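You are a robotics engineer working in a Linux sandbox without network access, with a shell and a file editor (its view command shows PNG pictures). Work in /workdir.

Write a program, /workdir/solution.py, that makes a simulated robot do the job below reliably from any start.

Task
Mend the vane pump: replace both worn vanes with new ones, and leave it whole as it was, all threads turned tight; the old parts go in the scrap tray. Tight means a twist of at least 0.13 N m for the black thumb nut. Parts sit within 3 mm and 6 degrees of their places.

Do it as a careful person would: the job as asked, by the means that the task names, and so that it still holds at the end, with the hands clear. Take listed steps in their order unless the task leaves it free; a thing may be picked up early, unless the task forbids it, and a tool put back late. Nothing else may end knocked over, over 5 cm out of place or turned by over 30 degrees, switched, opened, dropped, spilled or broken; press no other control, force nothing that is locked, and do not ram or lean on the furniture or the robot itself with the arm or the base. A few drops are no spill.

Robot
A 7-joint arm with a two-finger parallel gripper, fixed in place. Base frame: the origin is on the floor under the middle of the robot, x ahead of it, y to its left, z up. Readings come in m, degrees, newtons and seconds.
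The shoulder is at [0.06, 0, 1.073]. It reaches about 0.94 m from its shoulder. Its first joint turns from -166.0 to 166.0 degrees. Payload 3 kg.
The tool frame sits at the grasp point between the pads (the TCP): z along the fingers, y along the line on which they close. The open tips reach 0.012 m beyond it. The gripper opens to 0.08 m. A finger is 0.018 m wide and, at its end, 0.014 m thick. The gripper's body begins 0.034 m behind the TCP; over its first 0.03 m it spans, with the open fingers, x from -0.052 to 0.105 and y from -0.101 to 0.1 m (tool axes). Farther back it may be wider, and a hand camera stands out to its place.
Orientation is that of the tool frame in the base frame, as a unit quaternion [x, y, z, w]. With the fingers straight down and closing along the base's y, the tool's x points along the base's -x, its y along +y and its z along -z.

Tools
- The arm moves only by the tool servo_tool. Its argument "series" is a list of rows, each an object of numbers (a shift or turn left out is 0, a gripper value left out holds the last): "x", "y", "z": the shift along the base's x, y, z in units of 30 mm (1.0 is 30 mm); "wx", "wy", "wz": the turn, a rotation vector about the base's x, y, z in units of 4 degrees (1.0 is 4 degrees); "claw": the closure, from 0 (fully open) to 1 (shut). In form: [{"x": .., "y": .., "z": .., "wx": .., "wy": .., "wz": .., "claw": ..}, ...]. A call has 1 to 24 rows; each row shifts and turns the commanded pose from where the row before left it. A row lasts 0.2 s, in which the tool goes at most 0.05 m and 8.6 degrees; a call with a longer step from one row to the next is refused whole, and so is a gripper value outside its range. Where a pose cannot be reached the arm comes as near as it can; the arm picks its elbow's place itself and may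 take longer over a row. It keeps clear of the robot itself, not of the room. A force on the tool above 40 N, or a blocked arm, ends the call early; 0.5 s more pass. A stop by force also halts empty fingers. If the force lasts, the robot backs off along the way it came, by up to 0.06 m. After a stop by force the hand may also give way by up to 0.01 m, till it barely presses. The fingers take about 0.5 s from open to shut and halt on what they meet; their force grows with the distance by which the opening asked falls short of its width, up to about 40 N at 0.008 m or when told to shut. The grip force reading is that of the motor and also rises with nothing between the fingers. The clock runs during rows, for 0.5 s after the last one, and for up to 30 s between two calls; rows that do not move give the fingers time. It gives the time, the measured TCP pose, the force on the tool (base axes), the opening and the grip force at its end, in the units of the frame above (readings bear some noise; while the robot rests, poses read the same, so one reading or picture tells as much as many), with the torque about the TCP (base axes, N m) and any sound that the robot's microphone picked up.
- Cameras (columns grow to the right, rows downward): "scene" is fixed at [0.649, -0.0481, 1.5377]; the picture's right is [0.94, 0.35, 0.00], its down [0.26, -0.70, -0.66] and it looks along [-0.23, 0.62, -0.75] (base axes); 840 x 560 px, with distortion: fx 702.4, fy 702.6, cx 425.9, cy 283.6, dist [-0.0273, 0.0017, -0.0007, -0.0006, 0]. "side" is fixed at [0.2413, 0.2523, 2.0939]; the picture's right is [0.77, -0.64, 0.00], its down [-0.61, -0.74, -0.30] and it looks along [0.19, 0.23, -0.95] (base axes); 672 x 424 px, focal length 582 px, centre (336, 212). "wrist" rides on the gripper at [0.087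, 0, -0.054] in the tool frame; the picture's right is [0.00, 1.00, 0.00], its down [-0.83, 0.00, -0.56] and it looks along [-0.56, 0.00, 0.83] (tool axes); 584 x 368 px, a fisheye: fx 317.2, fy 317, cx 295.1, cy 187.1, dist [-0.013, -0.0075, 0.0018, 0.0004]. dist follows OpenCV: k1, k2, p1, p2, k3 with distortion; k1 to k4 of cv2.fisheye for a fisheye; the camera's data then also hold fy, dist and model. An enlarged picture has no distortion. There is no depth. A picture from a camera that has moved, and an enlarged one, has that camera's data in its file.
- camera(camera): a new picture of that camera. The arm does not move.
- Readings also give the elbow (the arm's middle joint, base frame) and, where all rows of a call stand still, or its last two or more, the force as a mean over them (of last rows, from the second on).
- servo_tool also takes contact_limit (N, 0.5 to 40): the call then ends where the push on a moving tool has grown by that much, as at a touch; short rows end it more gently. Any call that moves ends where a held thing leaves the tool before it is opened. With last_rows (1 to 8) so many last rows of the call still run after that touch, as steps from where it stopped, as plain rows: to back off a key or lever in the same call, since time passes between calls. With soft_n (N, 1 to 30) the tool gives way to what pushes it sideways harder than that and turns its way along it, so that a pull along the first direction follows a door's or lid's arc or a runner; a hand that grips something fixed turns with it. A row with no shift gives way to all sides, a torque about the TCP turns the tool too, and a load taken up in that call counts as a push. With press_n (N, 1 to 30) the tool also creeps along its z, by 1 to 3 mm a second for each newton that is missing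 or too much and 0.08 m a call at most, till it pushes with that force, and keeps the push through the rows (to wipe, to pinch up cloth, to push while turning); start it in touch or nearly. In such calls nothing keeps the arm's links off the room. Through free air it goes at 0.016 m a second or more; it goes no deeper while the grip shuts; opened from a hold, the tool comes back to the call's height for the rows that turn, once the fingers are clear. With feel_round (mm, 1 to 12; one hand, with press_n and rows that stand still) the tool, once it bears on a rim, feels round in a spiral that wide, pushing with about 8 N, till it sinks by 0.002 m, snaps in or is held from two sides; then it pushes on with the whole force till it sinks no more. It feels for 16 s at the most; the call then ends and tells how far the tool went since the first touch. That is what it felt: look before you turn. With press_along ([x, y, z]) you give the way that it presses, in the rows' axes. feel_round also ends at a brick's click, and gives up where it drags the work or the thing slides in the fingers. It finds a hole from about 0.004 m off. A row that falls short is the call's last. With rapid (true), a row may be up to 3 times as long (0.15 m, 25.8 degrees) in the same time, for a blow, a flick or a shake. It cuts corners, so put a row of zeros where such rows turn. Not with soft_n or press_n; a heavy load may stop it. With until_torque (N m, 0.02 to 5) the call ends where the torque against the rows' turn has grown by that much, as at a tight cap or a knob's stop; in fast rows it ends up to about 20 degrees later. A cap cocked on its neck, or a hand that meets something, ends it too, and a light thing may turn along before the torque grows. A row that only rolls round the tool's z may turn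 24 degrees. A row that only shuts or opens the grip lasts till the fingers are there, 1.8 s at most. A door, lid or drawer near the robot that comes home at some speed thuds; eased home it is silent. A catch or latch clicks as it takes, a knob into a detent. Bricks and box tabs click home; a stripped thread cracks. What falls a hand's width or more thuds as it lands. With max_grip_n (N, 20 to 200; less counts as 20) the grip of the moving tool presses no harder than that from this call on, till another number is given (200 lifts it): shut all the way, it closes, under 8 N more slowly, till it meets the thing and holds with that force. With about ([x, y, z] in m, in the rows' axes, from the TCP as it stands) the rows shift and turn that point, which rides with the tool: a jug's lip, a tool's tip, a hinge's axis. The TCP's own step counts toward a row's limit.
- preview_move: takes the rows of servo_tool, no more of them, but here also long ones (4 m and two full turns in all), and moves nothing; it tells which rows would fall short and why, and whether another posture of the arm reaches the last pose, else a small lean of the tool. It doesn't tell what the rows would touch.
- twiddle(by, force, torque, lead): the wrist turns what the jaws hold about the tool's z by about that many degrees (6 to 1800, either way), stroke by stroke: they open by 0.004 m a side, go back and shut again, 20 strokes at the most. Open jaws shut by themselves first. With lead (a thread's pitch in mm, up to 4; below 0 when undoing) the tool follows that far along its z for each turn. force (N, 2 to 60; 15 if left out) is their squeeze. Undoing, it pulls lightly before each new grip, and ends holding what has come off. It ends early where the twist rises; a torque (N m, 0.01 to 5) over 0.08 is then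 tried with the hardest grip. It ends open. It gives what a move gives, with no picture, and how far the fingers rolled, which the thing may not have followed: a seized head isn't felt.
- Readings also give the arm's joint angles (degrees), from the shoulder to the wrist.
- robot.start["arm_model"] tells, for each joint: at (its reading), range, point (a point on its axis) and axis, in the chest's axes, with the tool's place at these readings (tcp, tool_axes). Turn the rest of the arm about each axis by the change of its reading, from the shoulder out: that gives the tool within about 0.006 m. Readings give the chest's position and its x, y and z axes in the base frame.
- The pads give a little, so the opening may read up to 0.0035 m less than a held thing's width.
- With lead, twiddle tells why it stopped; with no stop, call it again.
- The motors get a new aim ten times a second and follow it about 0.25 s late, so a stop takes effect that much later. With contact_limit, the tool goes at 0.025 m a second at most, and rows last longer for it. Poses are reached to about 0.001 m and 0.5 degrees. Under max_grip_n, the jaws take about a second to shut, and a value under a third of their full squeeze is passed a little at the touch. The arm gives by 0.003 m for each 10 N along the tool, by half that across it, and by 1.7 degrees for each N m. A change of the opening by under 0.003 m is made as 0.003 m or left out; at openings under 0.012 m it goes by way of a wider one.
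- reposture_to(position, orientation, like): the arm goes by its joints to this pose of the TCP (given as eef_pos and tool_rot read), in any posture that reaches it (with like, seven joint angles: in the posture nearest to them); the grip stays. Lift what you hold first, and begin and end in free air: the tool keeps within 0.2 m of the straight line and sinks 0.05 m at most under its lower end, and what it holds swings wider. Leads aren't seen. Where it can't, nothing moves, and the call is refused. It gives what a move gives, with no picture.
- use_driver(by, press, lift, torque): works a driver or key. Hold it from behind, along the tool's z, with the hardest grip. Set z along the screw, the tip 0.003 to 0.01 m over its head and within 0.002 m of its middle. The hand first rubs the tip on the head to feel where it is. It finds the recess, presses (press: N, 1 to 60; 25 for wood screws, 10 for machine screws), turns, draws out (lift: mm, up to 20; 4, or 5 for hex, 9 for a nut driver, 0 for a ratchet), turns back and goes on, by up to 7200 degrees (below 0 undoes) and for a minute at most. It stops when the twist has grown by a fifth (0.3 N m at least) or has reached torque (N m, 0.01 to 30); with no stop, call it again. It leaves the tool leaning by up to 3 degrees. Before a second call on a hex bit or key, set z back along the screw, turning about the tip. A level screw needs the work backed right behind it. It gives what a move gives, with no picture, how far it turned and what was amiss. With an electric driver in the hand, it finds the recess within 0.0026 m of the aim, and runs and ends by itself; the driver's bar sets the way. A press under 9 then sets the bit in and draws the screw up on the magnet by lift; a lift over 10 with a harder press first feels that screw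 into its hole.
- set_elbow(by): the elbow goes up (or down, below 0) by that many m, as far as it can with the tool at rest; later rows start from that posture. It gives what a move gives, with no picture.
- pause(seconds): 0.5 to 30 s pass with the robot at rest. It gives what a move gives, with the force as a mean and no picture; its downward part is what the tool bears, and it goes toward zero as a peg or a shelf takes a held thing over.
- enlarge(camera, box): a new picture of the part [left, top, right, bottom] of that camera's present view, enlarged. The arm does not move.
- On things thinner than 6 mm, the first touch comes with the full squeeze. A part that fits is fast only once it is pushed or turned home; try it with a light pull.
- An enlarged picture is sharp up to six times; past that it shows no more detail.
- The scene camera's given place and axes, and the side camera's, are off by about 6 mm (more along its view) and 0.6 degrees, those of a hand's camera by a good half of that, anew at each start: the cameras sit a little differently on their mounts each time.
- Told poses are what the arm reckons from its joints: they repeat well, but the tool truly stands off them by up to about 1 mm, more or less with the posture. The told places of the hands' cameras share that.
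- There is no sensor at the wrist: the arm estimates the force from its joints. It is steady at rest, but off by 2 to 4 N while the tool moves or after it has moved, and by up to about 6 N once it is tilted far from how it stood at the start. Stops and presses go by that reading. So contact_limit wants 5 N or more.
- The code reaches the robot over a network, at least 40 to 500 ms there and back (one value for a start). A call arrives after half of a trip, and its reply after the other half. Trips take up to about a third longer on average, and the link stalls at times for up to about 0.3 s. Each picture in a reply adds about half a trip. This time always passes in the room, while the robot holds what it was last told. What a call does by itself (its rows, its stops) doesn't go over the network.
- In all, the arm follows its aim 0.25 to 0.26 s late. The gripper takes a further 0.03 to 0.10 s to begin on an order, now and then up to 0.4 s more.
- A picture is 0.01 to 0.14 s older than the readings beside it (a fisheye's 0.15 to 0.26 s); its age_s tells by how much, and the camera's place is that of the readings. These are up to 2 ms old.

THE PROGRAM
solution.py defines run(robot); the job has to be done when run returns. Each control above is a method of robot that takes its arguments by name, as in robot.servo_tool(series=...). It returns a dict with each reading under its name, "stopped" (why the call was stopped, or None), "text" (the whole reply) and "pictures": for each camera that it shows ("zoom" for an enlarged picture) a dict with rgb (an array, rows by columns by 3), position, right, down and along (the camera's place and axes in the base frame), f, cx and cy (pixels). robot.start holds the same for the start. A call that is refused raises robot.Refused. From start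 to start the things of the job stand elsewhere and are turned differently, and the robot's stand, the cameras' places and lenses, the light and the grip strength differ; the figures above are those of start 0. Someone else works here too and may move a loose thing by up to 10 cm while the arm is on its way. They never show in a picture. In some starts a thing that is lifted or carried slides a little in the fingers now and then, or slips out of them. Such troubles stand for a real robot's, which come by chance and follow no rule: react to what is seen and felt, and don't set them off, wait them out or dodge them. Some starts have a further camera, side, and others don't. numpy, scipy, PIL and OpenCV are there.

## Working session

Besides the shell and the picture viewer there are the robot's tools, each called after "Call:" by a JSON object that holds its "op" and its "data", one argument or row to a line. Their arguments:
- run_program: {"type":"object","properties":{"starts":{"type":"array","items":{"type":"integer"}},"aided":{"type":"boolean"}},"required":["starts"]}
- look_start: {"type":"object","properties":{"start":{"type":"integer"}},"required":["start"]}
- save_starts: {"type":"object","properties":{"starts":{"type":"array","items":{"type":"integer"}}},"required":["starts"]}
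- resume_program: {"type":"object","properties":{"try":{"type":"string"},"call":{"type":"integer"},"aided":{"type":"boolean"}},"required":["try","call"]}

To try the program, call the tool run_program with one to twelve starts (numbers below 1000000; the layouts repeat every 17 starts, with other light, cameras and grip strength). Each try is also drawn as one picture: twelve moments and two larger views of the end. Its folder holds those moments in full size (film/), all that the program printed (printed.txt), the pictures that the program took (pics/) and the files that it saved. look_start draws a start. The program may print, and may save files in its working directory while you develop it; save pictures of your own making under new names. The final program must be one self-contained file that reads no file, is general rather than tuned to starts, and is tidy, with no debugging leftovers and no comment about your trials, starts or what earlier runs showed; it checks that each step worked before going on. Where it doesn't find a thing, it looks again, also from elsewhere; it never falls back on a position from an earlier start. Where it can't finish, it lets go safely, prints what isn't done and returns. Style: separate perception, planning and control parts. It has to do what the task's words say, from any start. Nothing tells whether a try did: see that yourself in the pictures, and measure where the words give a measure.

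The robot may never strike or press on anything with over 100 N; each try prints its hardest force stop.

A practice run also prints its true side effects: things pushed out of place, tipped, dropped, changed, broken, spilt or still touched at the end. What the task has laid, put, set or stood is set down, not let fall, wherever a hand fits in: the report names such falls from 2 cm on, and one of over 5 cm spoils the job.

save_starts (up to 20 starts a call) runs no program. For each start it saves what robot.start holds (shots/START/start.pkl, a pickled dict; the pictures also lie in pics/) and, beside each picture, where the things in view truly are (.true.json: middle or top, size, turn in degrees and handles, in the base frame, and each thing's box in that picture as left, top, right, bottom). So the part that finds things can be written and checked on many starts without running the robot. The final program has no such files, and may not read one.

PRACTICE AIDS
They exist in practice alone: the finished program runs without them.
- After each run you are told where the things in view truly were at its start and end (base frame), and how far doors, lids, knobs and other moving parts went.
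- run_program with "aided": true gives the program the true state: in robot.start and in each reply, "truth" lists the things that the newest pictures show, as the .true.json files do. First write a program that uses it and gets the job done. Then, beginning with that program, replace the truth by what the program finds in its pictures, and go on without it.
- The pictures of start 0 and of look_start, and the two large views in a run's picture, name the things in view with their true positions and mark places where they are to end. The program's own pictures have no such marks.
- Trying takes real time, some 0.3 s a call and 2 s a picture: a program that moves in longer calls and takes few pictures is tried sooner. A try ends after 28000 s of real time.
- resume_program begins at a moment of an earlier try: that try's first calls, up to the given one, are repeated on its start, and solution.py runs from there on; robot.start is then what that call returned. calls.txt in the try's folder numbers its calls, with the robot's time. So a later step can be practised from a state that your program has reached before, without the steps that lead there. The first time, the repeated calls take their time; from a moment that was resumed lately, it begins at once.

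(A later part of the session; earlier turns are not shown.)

View /workdir/tmp/a.png

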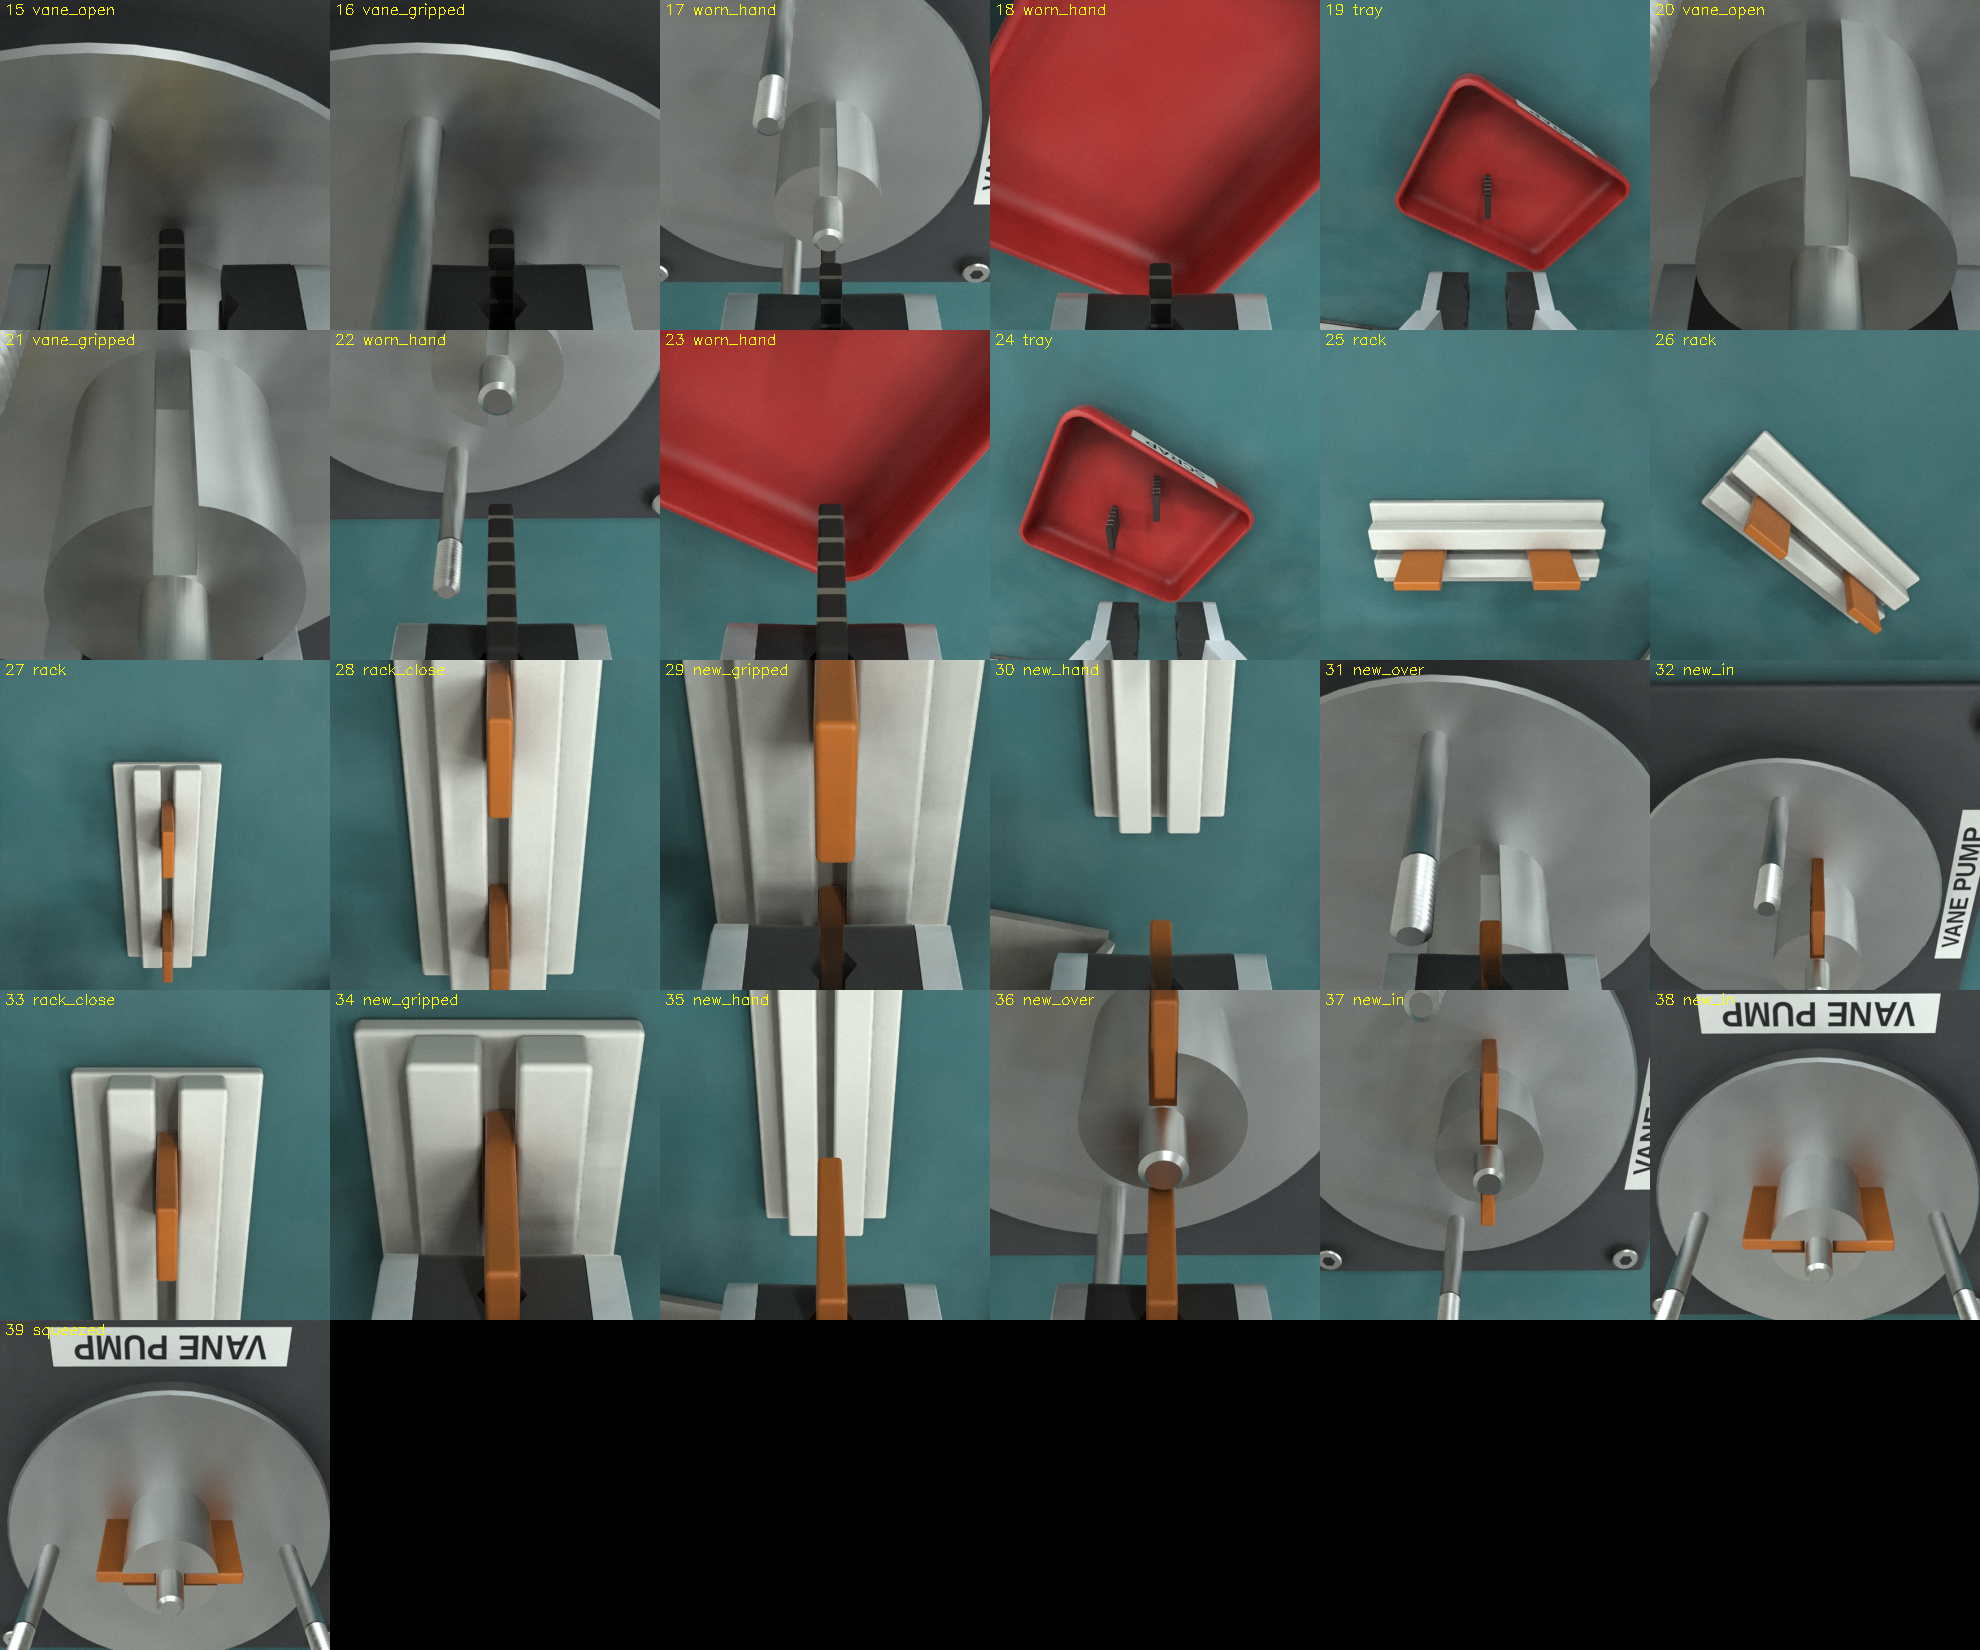

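```bash
cd /workdir && ls -la . src dev && cat src/00_head.py src/10_geometry.py
```

```text
.:
total 60
drwxr-xr-x  9 agent agent  4096 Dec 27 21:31 .
drwxr-xr-x 22 root  root   4096 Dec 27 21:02 ..
drwxr-xr-x  2 agent agent  4096 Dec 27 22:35 dev
drwxr-xr-x  2 agent agent  4096 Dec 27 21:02 pics
drwxr-xr-x 26 agent agent  4096 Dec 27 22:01 runs
drwxr-xr-x 19 agent agent  4096 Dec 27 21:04 shots
-rw-r--r--  1 agent agent 21378 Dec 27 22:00 solution.py
drwxr-xr-x  2 agent agent  4096 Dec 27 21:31 src
drwxr-xr-x  3 agent agent  4096 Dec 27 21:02 start0
drwxr-xr-x  2 agent agent  4096 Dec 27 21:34 tmp

dev:
total 108
drwxr-xr-x 2 agent agent 4096 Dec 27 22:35 .
drwxr-xr-x 9 agent agent 4096 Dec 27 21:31 ..
-rw-r--r-- 1 agent agent 3101 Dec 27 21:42 arm0.py
-rw-r--r-- 1 agent agent 3108 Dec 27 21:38 base.py
-rw-r--r-- 1 agent agent 1202 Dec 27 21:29 cal0.py
-rw-r--r-- 1 agent agent 1495 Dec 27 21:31 cal1.py
-rw-r--r-- 1 agent agent 2196 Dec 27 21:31 cal2.py
-rw-r--r-- 1 agent agent 4860 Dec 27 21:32 cal3.py
-rw-r--r-- 1 agent agent  977 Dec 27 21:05 e1.py
-rw-r--r-- 1 agent agent  961 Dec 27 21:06 e2.py
-rw-r--r-- 1 agent agent 1678 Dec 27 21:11 e3.py
-rw-r--r-- 1 agent agent 3104 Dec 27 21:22 e4.py
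-rw-r--r-- 1 agent agent 1462 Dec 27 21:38 e5.py
-rw-r--r-- 1 agent agent 7142 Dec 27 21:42 e6.py
-rw-r--r-- 1 agent agent 7625 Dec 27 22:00 e7.py
-rw-r--r-- 1 agent agent 1426 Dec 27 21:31 fitcore.py
-rw-r--r-- 1 agent agent 1097 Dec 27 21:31 lib.py
-rw-r--r-- 1 agent agent 3672 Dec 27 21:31 measure.py
-rw-r--r-- 1 agent agent  705 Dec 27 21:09 mont.py
-rw-r--r-- 1 agent agent 1124 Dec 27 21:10 ortho0.py
-rw-r--r-- 1 agent agent  630 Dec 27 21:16 pp.py
-rw-r--r-- 1 agent agent 1316 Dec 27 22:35 shots.py
-rw-r--r-- 1 agent agent  752 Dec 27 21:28 showlog.py
-rw-r--r-- 1 agent agent 2030 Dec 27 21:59 trace.py

src:
total 24
drwxr-xr-x 2 agent agent 4096 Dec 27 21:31 .
drwxr-xr-x 9 agent agent 4096 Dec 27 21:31 ..
-rw-r--r-- 1 agent agent  260 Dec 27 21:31 00_head.py
-rw-r--r-- 1 agent agent 8362 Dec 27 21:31 10_geometry.py
"""Mends the vane pump: takes it apart, swaps the two worn vanes for new ones and builds it up again."""

import cv2
import numpy as np
from scipy.optimize import least_squares
from scipy.spatial import ConvexHull
from scipy.spatial.transform import Rotation

# ======================================================================================
# Geometry: poses are 4 x 4 matrices, lengths are in mm and angles in degrees
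# ======================================================================================

X, Y, Z = np.eye(3)


def pose(position=(0, 0, 0), rotation=None):
    matrix = np.eye(4)
    matrix[:3, 3] = position
    if rotation is not None:
        matrix[:3, :3] = rotation
    return matrix


def turn(axis, degrees):
    return Rotation.from_rotvec(np.asarray(axis, float) * degrees, degrees=True).as_matrix()


def nudge(values):
    """The pose of a shift (three values) and a rotation vector (three more)."""
    return pose(values[:3], turn(values[3:], 1.0))


def flat(x, y, z, yaw=0.0):
    return pose((x, y, z), turn(Z, yaw))


def shifted(frame, shift):
    return pose(shift) @ frame


def inverse(frame):
    return pose(-frame[:3, :3].T @ frame[:3, 3], frame[:3, :3].T)


def apply(frame, points):
    return np.asarray(points, float) @ frame[:3, :3].T + frame[:3, 3]


def place(frame):
    return frame[:3, 3].copy()


def unit(vector):
    return vector / np.maximum(np.linalg.norm(vector, axis=-1, keepdims=True), 1e-9)


def heading(vector):
    return float(np.degrees(np.arctan2(vector[1], vector[0])))


def wrap(degrees, period=360.0):
    return (degrees + period / 2) % period - period / 2


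def angle_between(a, b):
    return float(np.degrees(np.arccos(np.clip(unit(a) @ unit(b), -1, 1))))


def difference(target, source):
    """The shift and the rotation vector that take source to target."""
    rotation = Rotation.from_matrix(target[:3, :3] @ source[:3, :3].T)
    return place(target) - place(source), rotation.as_rotvec(degrees=True)


def swing(a, b):
    """The smallest rotation that takes direction a to direction b."""
    return turn(unit(np.cross(a, b)), angle_between(a, b))


def fingers_down(position, yaw):
    """The tool pointing down, with its x axis (the camera's side) towards the heading yaw."""
    return pose(position, turn(Z, yaw) @ np.diag([1.0, -1.0, -1.0]))


# Plane figures are functions that give a point's signed distance from the outline.

def circle(x, y, radius):
    return lambda p: np.hypot(p[..., 0] - x, p[..., 1] - y) - radius


def box(x0, x1, y0, y1):
    return lambda p: np.maximum(np.maximum(x0 - p[..., 0], p[..., 0] - x1),
                                np.maximum(y0 - p[..., 1], p[..., 1] - y1))


def hull(points):
    sides = ConvexHull(np.asarray(points, float)).equations
    return lambda p: (p @ sides[:, :2].T + sides[:, 2]).max(axis=-1)


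def arc(x, y, radius, count=36):
    angles = np.linspace(0, 2 * np.pi, count, endpoint=False)
    return [(x + radius * np.cos(a), y + radius * np.sin(a)) for a in angles]


def union(*figures):
    return lambda p: np.min([figure(p) for figure in figures], axis=0)


def common(*figures):
    return lambda p: np.max([figure(p) for figure in figures], axis=0)


def cut(figure, *holes):
    return lambda p: np.max([figure(p)] + [-hole(p) for hole in holes], axis=0)


class Prism:
    """A plane figure drawn out from height z0 to z1; rims names the edges that show."""

    def __init__(self, figure, z0, z1, rims="top bottom sides", spacing=1.5):
        self.figure, self.z0, self.z1, self.rims, self.spacing = figure, z0, z1, rims, spacing
        coarse = self._grid(np.array([-110.0, -110.0]), np.array([110.0, 110.0]), 1.0)
        near = coarse[figure(coarse) < 1.0]
        low, high = near.min(axis=0) - 1.0, near.max(axis=0) + 1.0
        step = 0.2 if (high - low).max() < 60 else 0.4
        grid = self._grid(low, high, step)
        contours = cv2.findContours((figure(grid) < 0).astype(np.uint8), cv2.RETR_LIST, cv2.CHAIN_APPROX_NONE)[0]
        self.loops = [self._snap(grid[c[:, 0, 1], c[:, 0, 0]]) for c in contours]
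        self.stride = max(1, round(spacing / step))
        outline = np.vstack([points for points, _ in self.loops])
        self.low, self.high = np.append(outline.min(axis=0), z0), np.append(outline.max(axis=0), z1)

    @staticmethod
    def _grid(low, high, step):
        return np.stack(np.meshgrid(np.arange(low[0], high[0], step), np.arange(low[1], high[1], step)), -1)

    def _snap(self, points):
        for _ in range(3):
            normals = unit(np.stack([self.figure(points + d) - self.figure(points - d) for d in 0.01 * np.eye(2)], -1))
            points = points - normals * self.figure(points)[:, None]
        return points, normals

    def distance(self, points):
        height = points[..., 2]
        return np.maximum(self.figure(points[..., :2]), np.maximum(self.z0 - height, height - self.z1))

    def rim_samples(self):
        """Points on the upper and lower rims, with their tangents and outward directions."""
        samples = [np.zeros((0, 9))]
        for points, normals in self.loops:
            p, n = points[self.stride // 2::self.stride], normals[self.stride // 2::self.stride]
            one = np.ones(len(p))
            for name, height, side in (("top", self.z1, 1), ("bottom", self.z0, -1)):
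                if name in self.rims:
                    samples.append(np.column_stack([p, height * one, -n[:, 1], n[:, 0], 0 * one, n, side * one]))
        return np.vstack(samples)

    def side_samples(self, eye):
        """The same for the lines along which the walls turn away from the eye."""
        samples = [np.zeros((0, 9))]
        if "sides" in self.rims:
            heights = np.arange(self.z0 + self.spacing / 2, self.z1, self.spacing)
            for points, normals in self.loops:
                facing = np.sum(normals * (eye[:2] - points), axis=1) > 0
                for i in np.flatnonzero(facing != np.roll(facing, 1)):
                    middle, outward = (points[i] + points[i - 1]) / 2, unit(normals[i] + normals[i - 1])
                    samples.append(np.array([[*middle, z, 0, 0, 1, *outward, 0] for z in heights]).reshape(-1, 9))
        return np.vstack(samples)

    def blocks(self, starts, ends):
        """Which of the straight lines from starts to ends pass through the prism."""
        rays = ends - starts
        safe = np.where(np.abs(rays) < 1e-9, 1e-9, rays)
        a, b = (self.low - starts) / safe, (self.high - starts) / safe
        enter = np.maximum(np.minimum(a, b).max(axis=1), 0.0)
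        leave = np.minimum(np.maximum(a, b).min(axis=1), 1.0)
        hit = enter < leave
        if hit.any():
            along = enter[hit, None] + (leave - enter)[hit, None] * np.linspace(0.01, 0.99, 14)
            inside = self.figure(starts[hit, None, :2] + along[..., None] * rays[hit, None, :2]) < 0
            hit[hit] = inside.any(axis=1)
        return hit


class Shape:
    """A rigid thing made of prisms."""

    def __init__(self, *prisms):
        self.prisms = prisms
        rims = np.vstack([prism.rim_samples() for prism in prisms])
        beside = rims[:, :3] + rims[:, 6:] * [0.3, 0.3, -0.3]
        self.rims = rims[self.distance(beside) > 0]
        self.hull = np.vstack([np.column_stack([points[::4], np.full(len(points[::4]), z)])
                               for prism in prisms for points, _ in prism.loops for z in (prism.z0, prism.z1)])
        self.hull = self.hull[ConvexHull(self.hull).vertices]
        self.middle = (self.hull.min(axis=0) + self.hull.max(axis=0)) / 2

    def distance(self, points):
        return np.min([prism.distance(points) for prism in self.prisms], axis=0)

    def blocks(self, starts, ends):
        hit = np.zeros(len(starts), bool)
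        for prism in self.prisms:
            hit[~hit] = prism.blocks(starts[~hit], ends[~hit])
        return hit

    def edges(self, eye):
        """Points on the edges that an eye (in the shape's frame) sees: place, tangent, and a point just off it."""
        samples = np.vstack([self.rims] + [prism.side_samples(eye) for prism in self.prisms])
        points, tangents, outward = samples[:, :3], samples[:, 3:6], samples[:, 6:].copy()
        sight = eye - points
        faces = (np.sum(outward[:, :2] * sight[:, :2], axis=1) > 0) | (outward[:, 2] * sight[:, 2] >= 0)
        resting = self.distance(points + outward * 0.3) < 0
        outward[resting, 2] *= -1
        off = points + outward * 0.3
        seen = faces & ~self.blocks(off, np.broadcast_to(eye, off.shape))
        return points[seen], tangents[seen], off[seen]
```

```bash
cd /workdir && cat dev/arm0.py dev/trace.py dev/lib.py dev/fitcore.py
```

```text
class Trouble(Exception):
    pass
class Lost(Trouble):
    pass

class Arm:
    def __init__(self, robot):
        self.robot = robot
        self._read(robot.start)
        self.aim = self.tool
        self.shoulder = 1000.0 * np.array(robot.start["chest position"]) + [60, 0, 0]

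    def _read(self, reply):
        self.tool = pose(1000.0 * np.array(reply["eef_pos"]), Rotation.from_quat(reply["tool_rot"]).as_matrix())
        self.gap = 1000.0 * reply["finger_gap"]
        self.force = np.array(reply["contact_force"])
        self.joints = np.array(reply["joint angles"])
        self.text = reply["text"]
        return reply.get("stopped")

    def rows(self, start, target, step, turn_step=8.0):
        shift, rotation = difference(target, start)
        count = max(1, int(np.ceil(max(np.linalg.norm(shift) / step, np.linalg.norm(rotation) / turn_step))))
        values = np.concatenate([shift / 30.0, rotation / 4.0]) / count
        return [dict(zip(("x", "y", "z", "wx", "wy", "wz"), map(float, values))) for _ in range(count)]

    def servo(self, rows, target, **options):
        stopped = None
        for first in range(0, len(rows), 24):
            stopped = self._read(self.robot.servo_tool(series=rows[first:first + 24], **options))
            if stopped:
                break
        shift, rotation = difference(target, self.tool)
        self.aim = self.tool if stopped or np.linalg.norm(shift) > 2.5 or np.linalg.norm(rotation) > 1.5 else target
        if stopped and "left the tool" in stopped:
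            raise Lost(stopped)
        return stopped

    def move(self, target, step=30.0, gap=None, rest=0, may_stop=False, **options):
        rows = self.rows(self.aim, target, step) + [{"x": 0.0}] * rest
        if gap is not None:
            rows[0]["claw"] = 1.0 - gap / 80.0
        stopped = self.servo(rows, target, **options)
        if stopped and not may_stop:
            raise Trouble(stopped)
        return stopped

    def settle(self, target, across=(0.4, 0.4), tries=6):
        for k in range(tries):
            shift, rotation = difference(target, self.tool)
            local = shift @ self.tool[:3, :3]
            print('      err', np.round(local, 2), np.round(rotation, 2))
            if (np.abs(local) < [*across, 0.8]).all() and np.linalg.norm(rotation) < 0.4:
                break
            self.servo(self.rows(np.eye(4), nudge(0.7 * np.concatenate([shift, rotation])), 30.0), target)
        self.aim = target

    def fingers(self, gap, rest=0, **options):
        self.servo([{"claw": 1.0 - gap / 80.0}] + [{"x": 0.0}] * rest, self.aim, **options)

    def reposture(self, target):
        azimuth = heading(place(target) - self.shoulder)
        roll = wrap(azimuth - heading(target[:3, 0]) + 180 + 45) - 45
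        like = [azimuth, 40, 0, 95, 0, 45, roll]
        self._read(self.robot.reposture_to(position=list(map(float, place(target) / 1000)), like=list(map(float, like)),
                                           orientation=list(map(float, Rotation.from_matrix(target[:3, :3]).as_quat()))))
        self.aim = self.tool

import pickle as _pk, os as _os, time as _time
class _Trace:
    def __init__(s, robot):
        s.r = robot; s.start = robot.start; s.Refused = robot.Refused; s.last = robot.start; s.n = 0; s.tag = ''; s.k = 0
        _os.makedirs('shots', exist_ok=True)
    def __getattr__(s, name):
        def call(**kw):
            o = getattr(s.r, name)(**kw); s.n += 1
            if 'eef_pos' in o:
                s.last = o
                extra = [l for l in o['text'].split('\n') if not l.startswith(('t:','chest','elbow','eef','tool_rot','contact_f','mean f','ft_t','stops so','finger_gap','grasp_f','joint'))]
                opt = {k: v for k, v in kw.items() if k not in ('series', 'position', 'orientation', 'like')}
                R = Rotation.from_quat(o['tool_rot']).as_matrix()
                print(f"  #{s.n} {name[:6]} t={o['t']} p={np.round(np.array(o['eef_pos'])*1e3,1).tolist()} h={heading(R[:,0]):.1f} F={o['contact_force']} T={o['ft_torque']} gap={o['finger_gap']*1e3:.1f} g={o['grasp_force']} q={[int(x) for x in o['joint angles']]}", opt or '', ' '.join(extra)[:230] if name not in ('camera',) else '')
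            for cam, pic in o.get('pictures', {}).items():
                p = dict(pic); p['rgb'] = cv2.imencode('.png', p['rgb'])[1]
                _pk.dump(dict(name=s.tag, cam=kw.get('camera'), box=kw.get('box'), pic=p, pos=s.last['eef_pos'], rot=s.last['tool_rot'], gap=s.last['finger_gap'], truth=o.get('truth'), call=s.n), open(f'shots/{s.k:03d}.pkl', 'wb')); 
                print(f"  #{s.n} picture {s.k} {s.tag} {kw}"); s.k += 1
            return o
        return call
_run = run
def run(robot):
    np.set_printoptions(suppress=True, linewidth=200, precision=2)
    _run(_Trace(robot))
import sys as _sys
_run2 = run
def run(robot):
    out = _sys.stdout; _sys.stdout = open('log.txt', 'w', buffering=1)
    try: _run2(robot)
    finally:
        _sys.stdout.close(); _sys.stdout = out
        print(''.join([l[:160].rstrip() + '\n' for l in open('log.txt') if l[:1] not in ' #'][-4:]), end='')
import sys,pickle,json
for f in ('src/00_head.py','src/10_geometry.py','dev/fitcore.py'): exec(open('/workdir/'+f).read())
np.set_printoptions(suppress=True,linewidth=200,precision=3)
A0=np.array([[0,1,0],[-.8269,0,-.5624],[-.5624,0,.8269]]); A0=Rotation.from_matrix(A0).as_matrix()
MOUNT=pose([86.5,0,-53.0],A0.T)
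def tool_of(e):
    p=e['pic']; A=Rotation.from_matrix(np.array([p['right'],p['down'],p['along']]).T).as_matrix()
    return pose(np.array(e['pos'])*1e3, A@A0)
def overlay(view, cam, items, scale=1, occl=()):
    im=cv2.resize(view.rgb[...,::-1],None,fx=scale,fy=scale,interpolation=cv2.INTER_CUBIC).copy()
    for sh,T in items:
        eye=apply(inverse(T),place(cam)); p,t,o=sh.edges(eye); o=apply(T,o); keep=np.ones(len(p),bool)
        for s2,T2 in list(items)+list(occl):
            if T2 is not T: keep&=~s2.blocks(apply(inverse(T2),o),np.broadcast_to(apply(inverse(T2),place(cam)),o.shape))
        for q in view.project(apply(inverse(cam)@T,p[keep])):
            cv2.circle(im,tuple(int(round(x)) for x in ((q+.5)*scale-.5)*8),8,(0,0,255),-1,cv2.LINE_AA,3)
    return im
class View:
    def __init__(self, picture, frame):
        self.frame = frame
        self.f, self.centre = picture["f"], np.array([picture["cx"], picture["cy"]])
        self.rgb = picture['rgb']
        self.size = np.array(self.rgb.shape[1::-1])
        self.tone = cv2.GaussianBlur(np.sqrt(self.rgb.astype(np.float32) + 4.0), (0, 0), 0.9)
    def project(self, q):
        return self.f * q[..., :2] / np.maximum(q[..., 2:], 1.0) + self.centre
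    def find_edges(self, px, normal, reach):
        steps = np.arange(-reach - 1.5, reach + 1.51, 0.5)
        tangent = normal[:, ::-1] * [1, -1]
        prof = 0
        for s in (-2.4, -1.2, 0, 1.2, 2.4):
            m = (px[:, None] + normal[:, None] * steps[None, :, None] + tangent[:, None] * s).astype(np.float32)
            prof = prof + cv2.remap(self.tone, m[..., 0], m[..., 1], cv2.INTER_LINEAR, borderMode=cv2.BORDER_REPLICATE) / 5
        g = np.linalg.norm(prof[:, 3:] - prof[:, :-3], axis=2) / 1.5
        at = (steps[3:] + steps[:-3]) / 2
        peak = (g[:, 1:-1] >= g[:, :-2]) & (g[:, 1:-1] > g[:, 2:])
        s = g[:, 1:-1]
        score = peak * s / (s + 0.25) * np.exp(-0.5 * (at[1:-1] / (0.7 * reach)) ** 2)
        k = score.argmax(axis=1); i = np.arange(len(px))
        a, b, c = g[i, k], g[i, k + 1], g[i, k + 2]
        off = at[k + 1] + 0.5 * np.clip(0.5 * (a - c) / np.minimum(a - 2 * b + c, -1e-6), -.5, .5)
        return off, b * peak[i, k]
```

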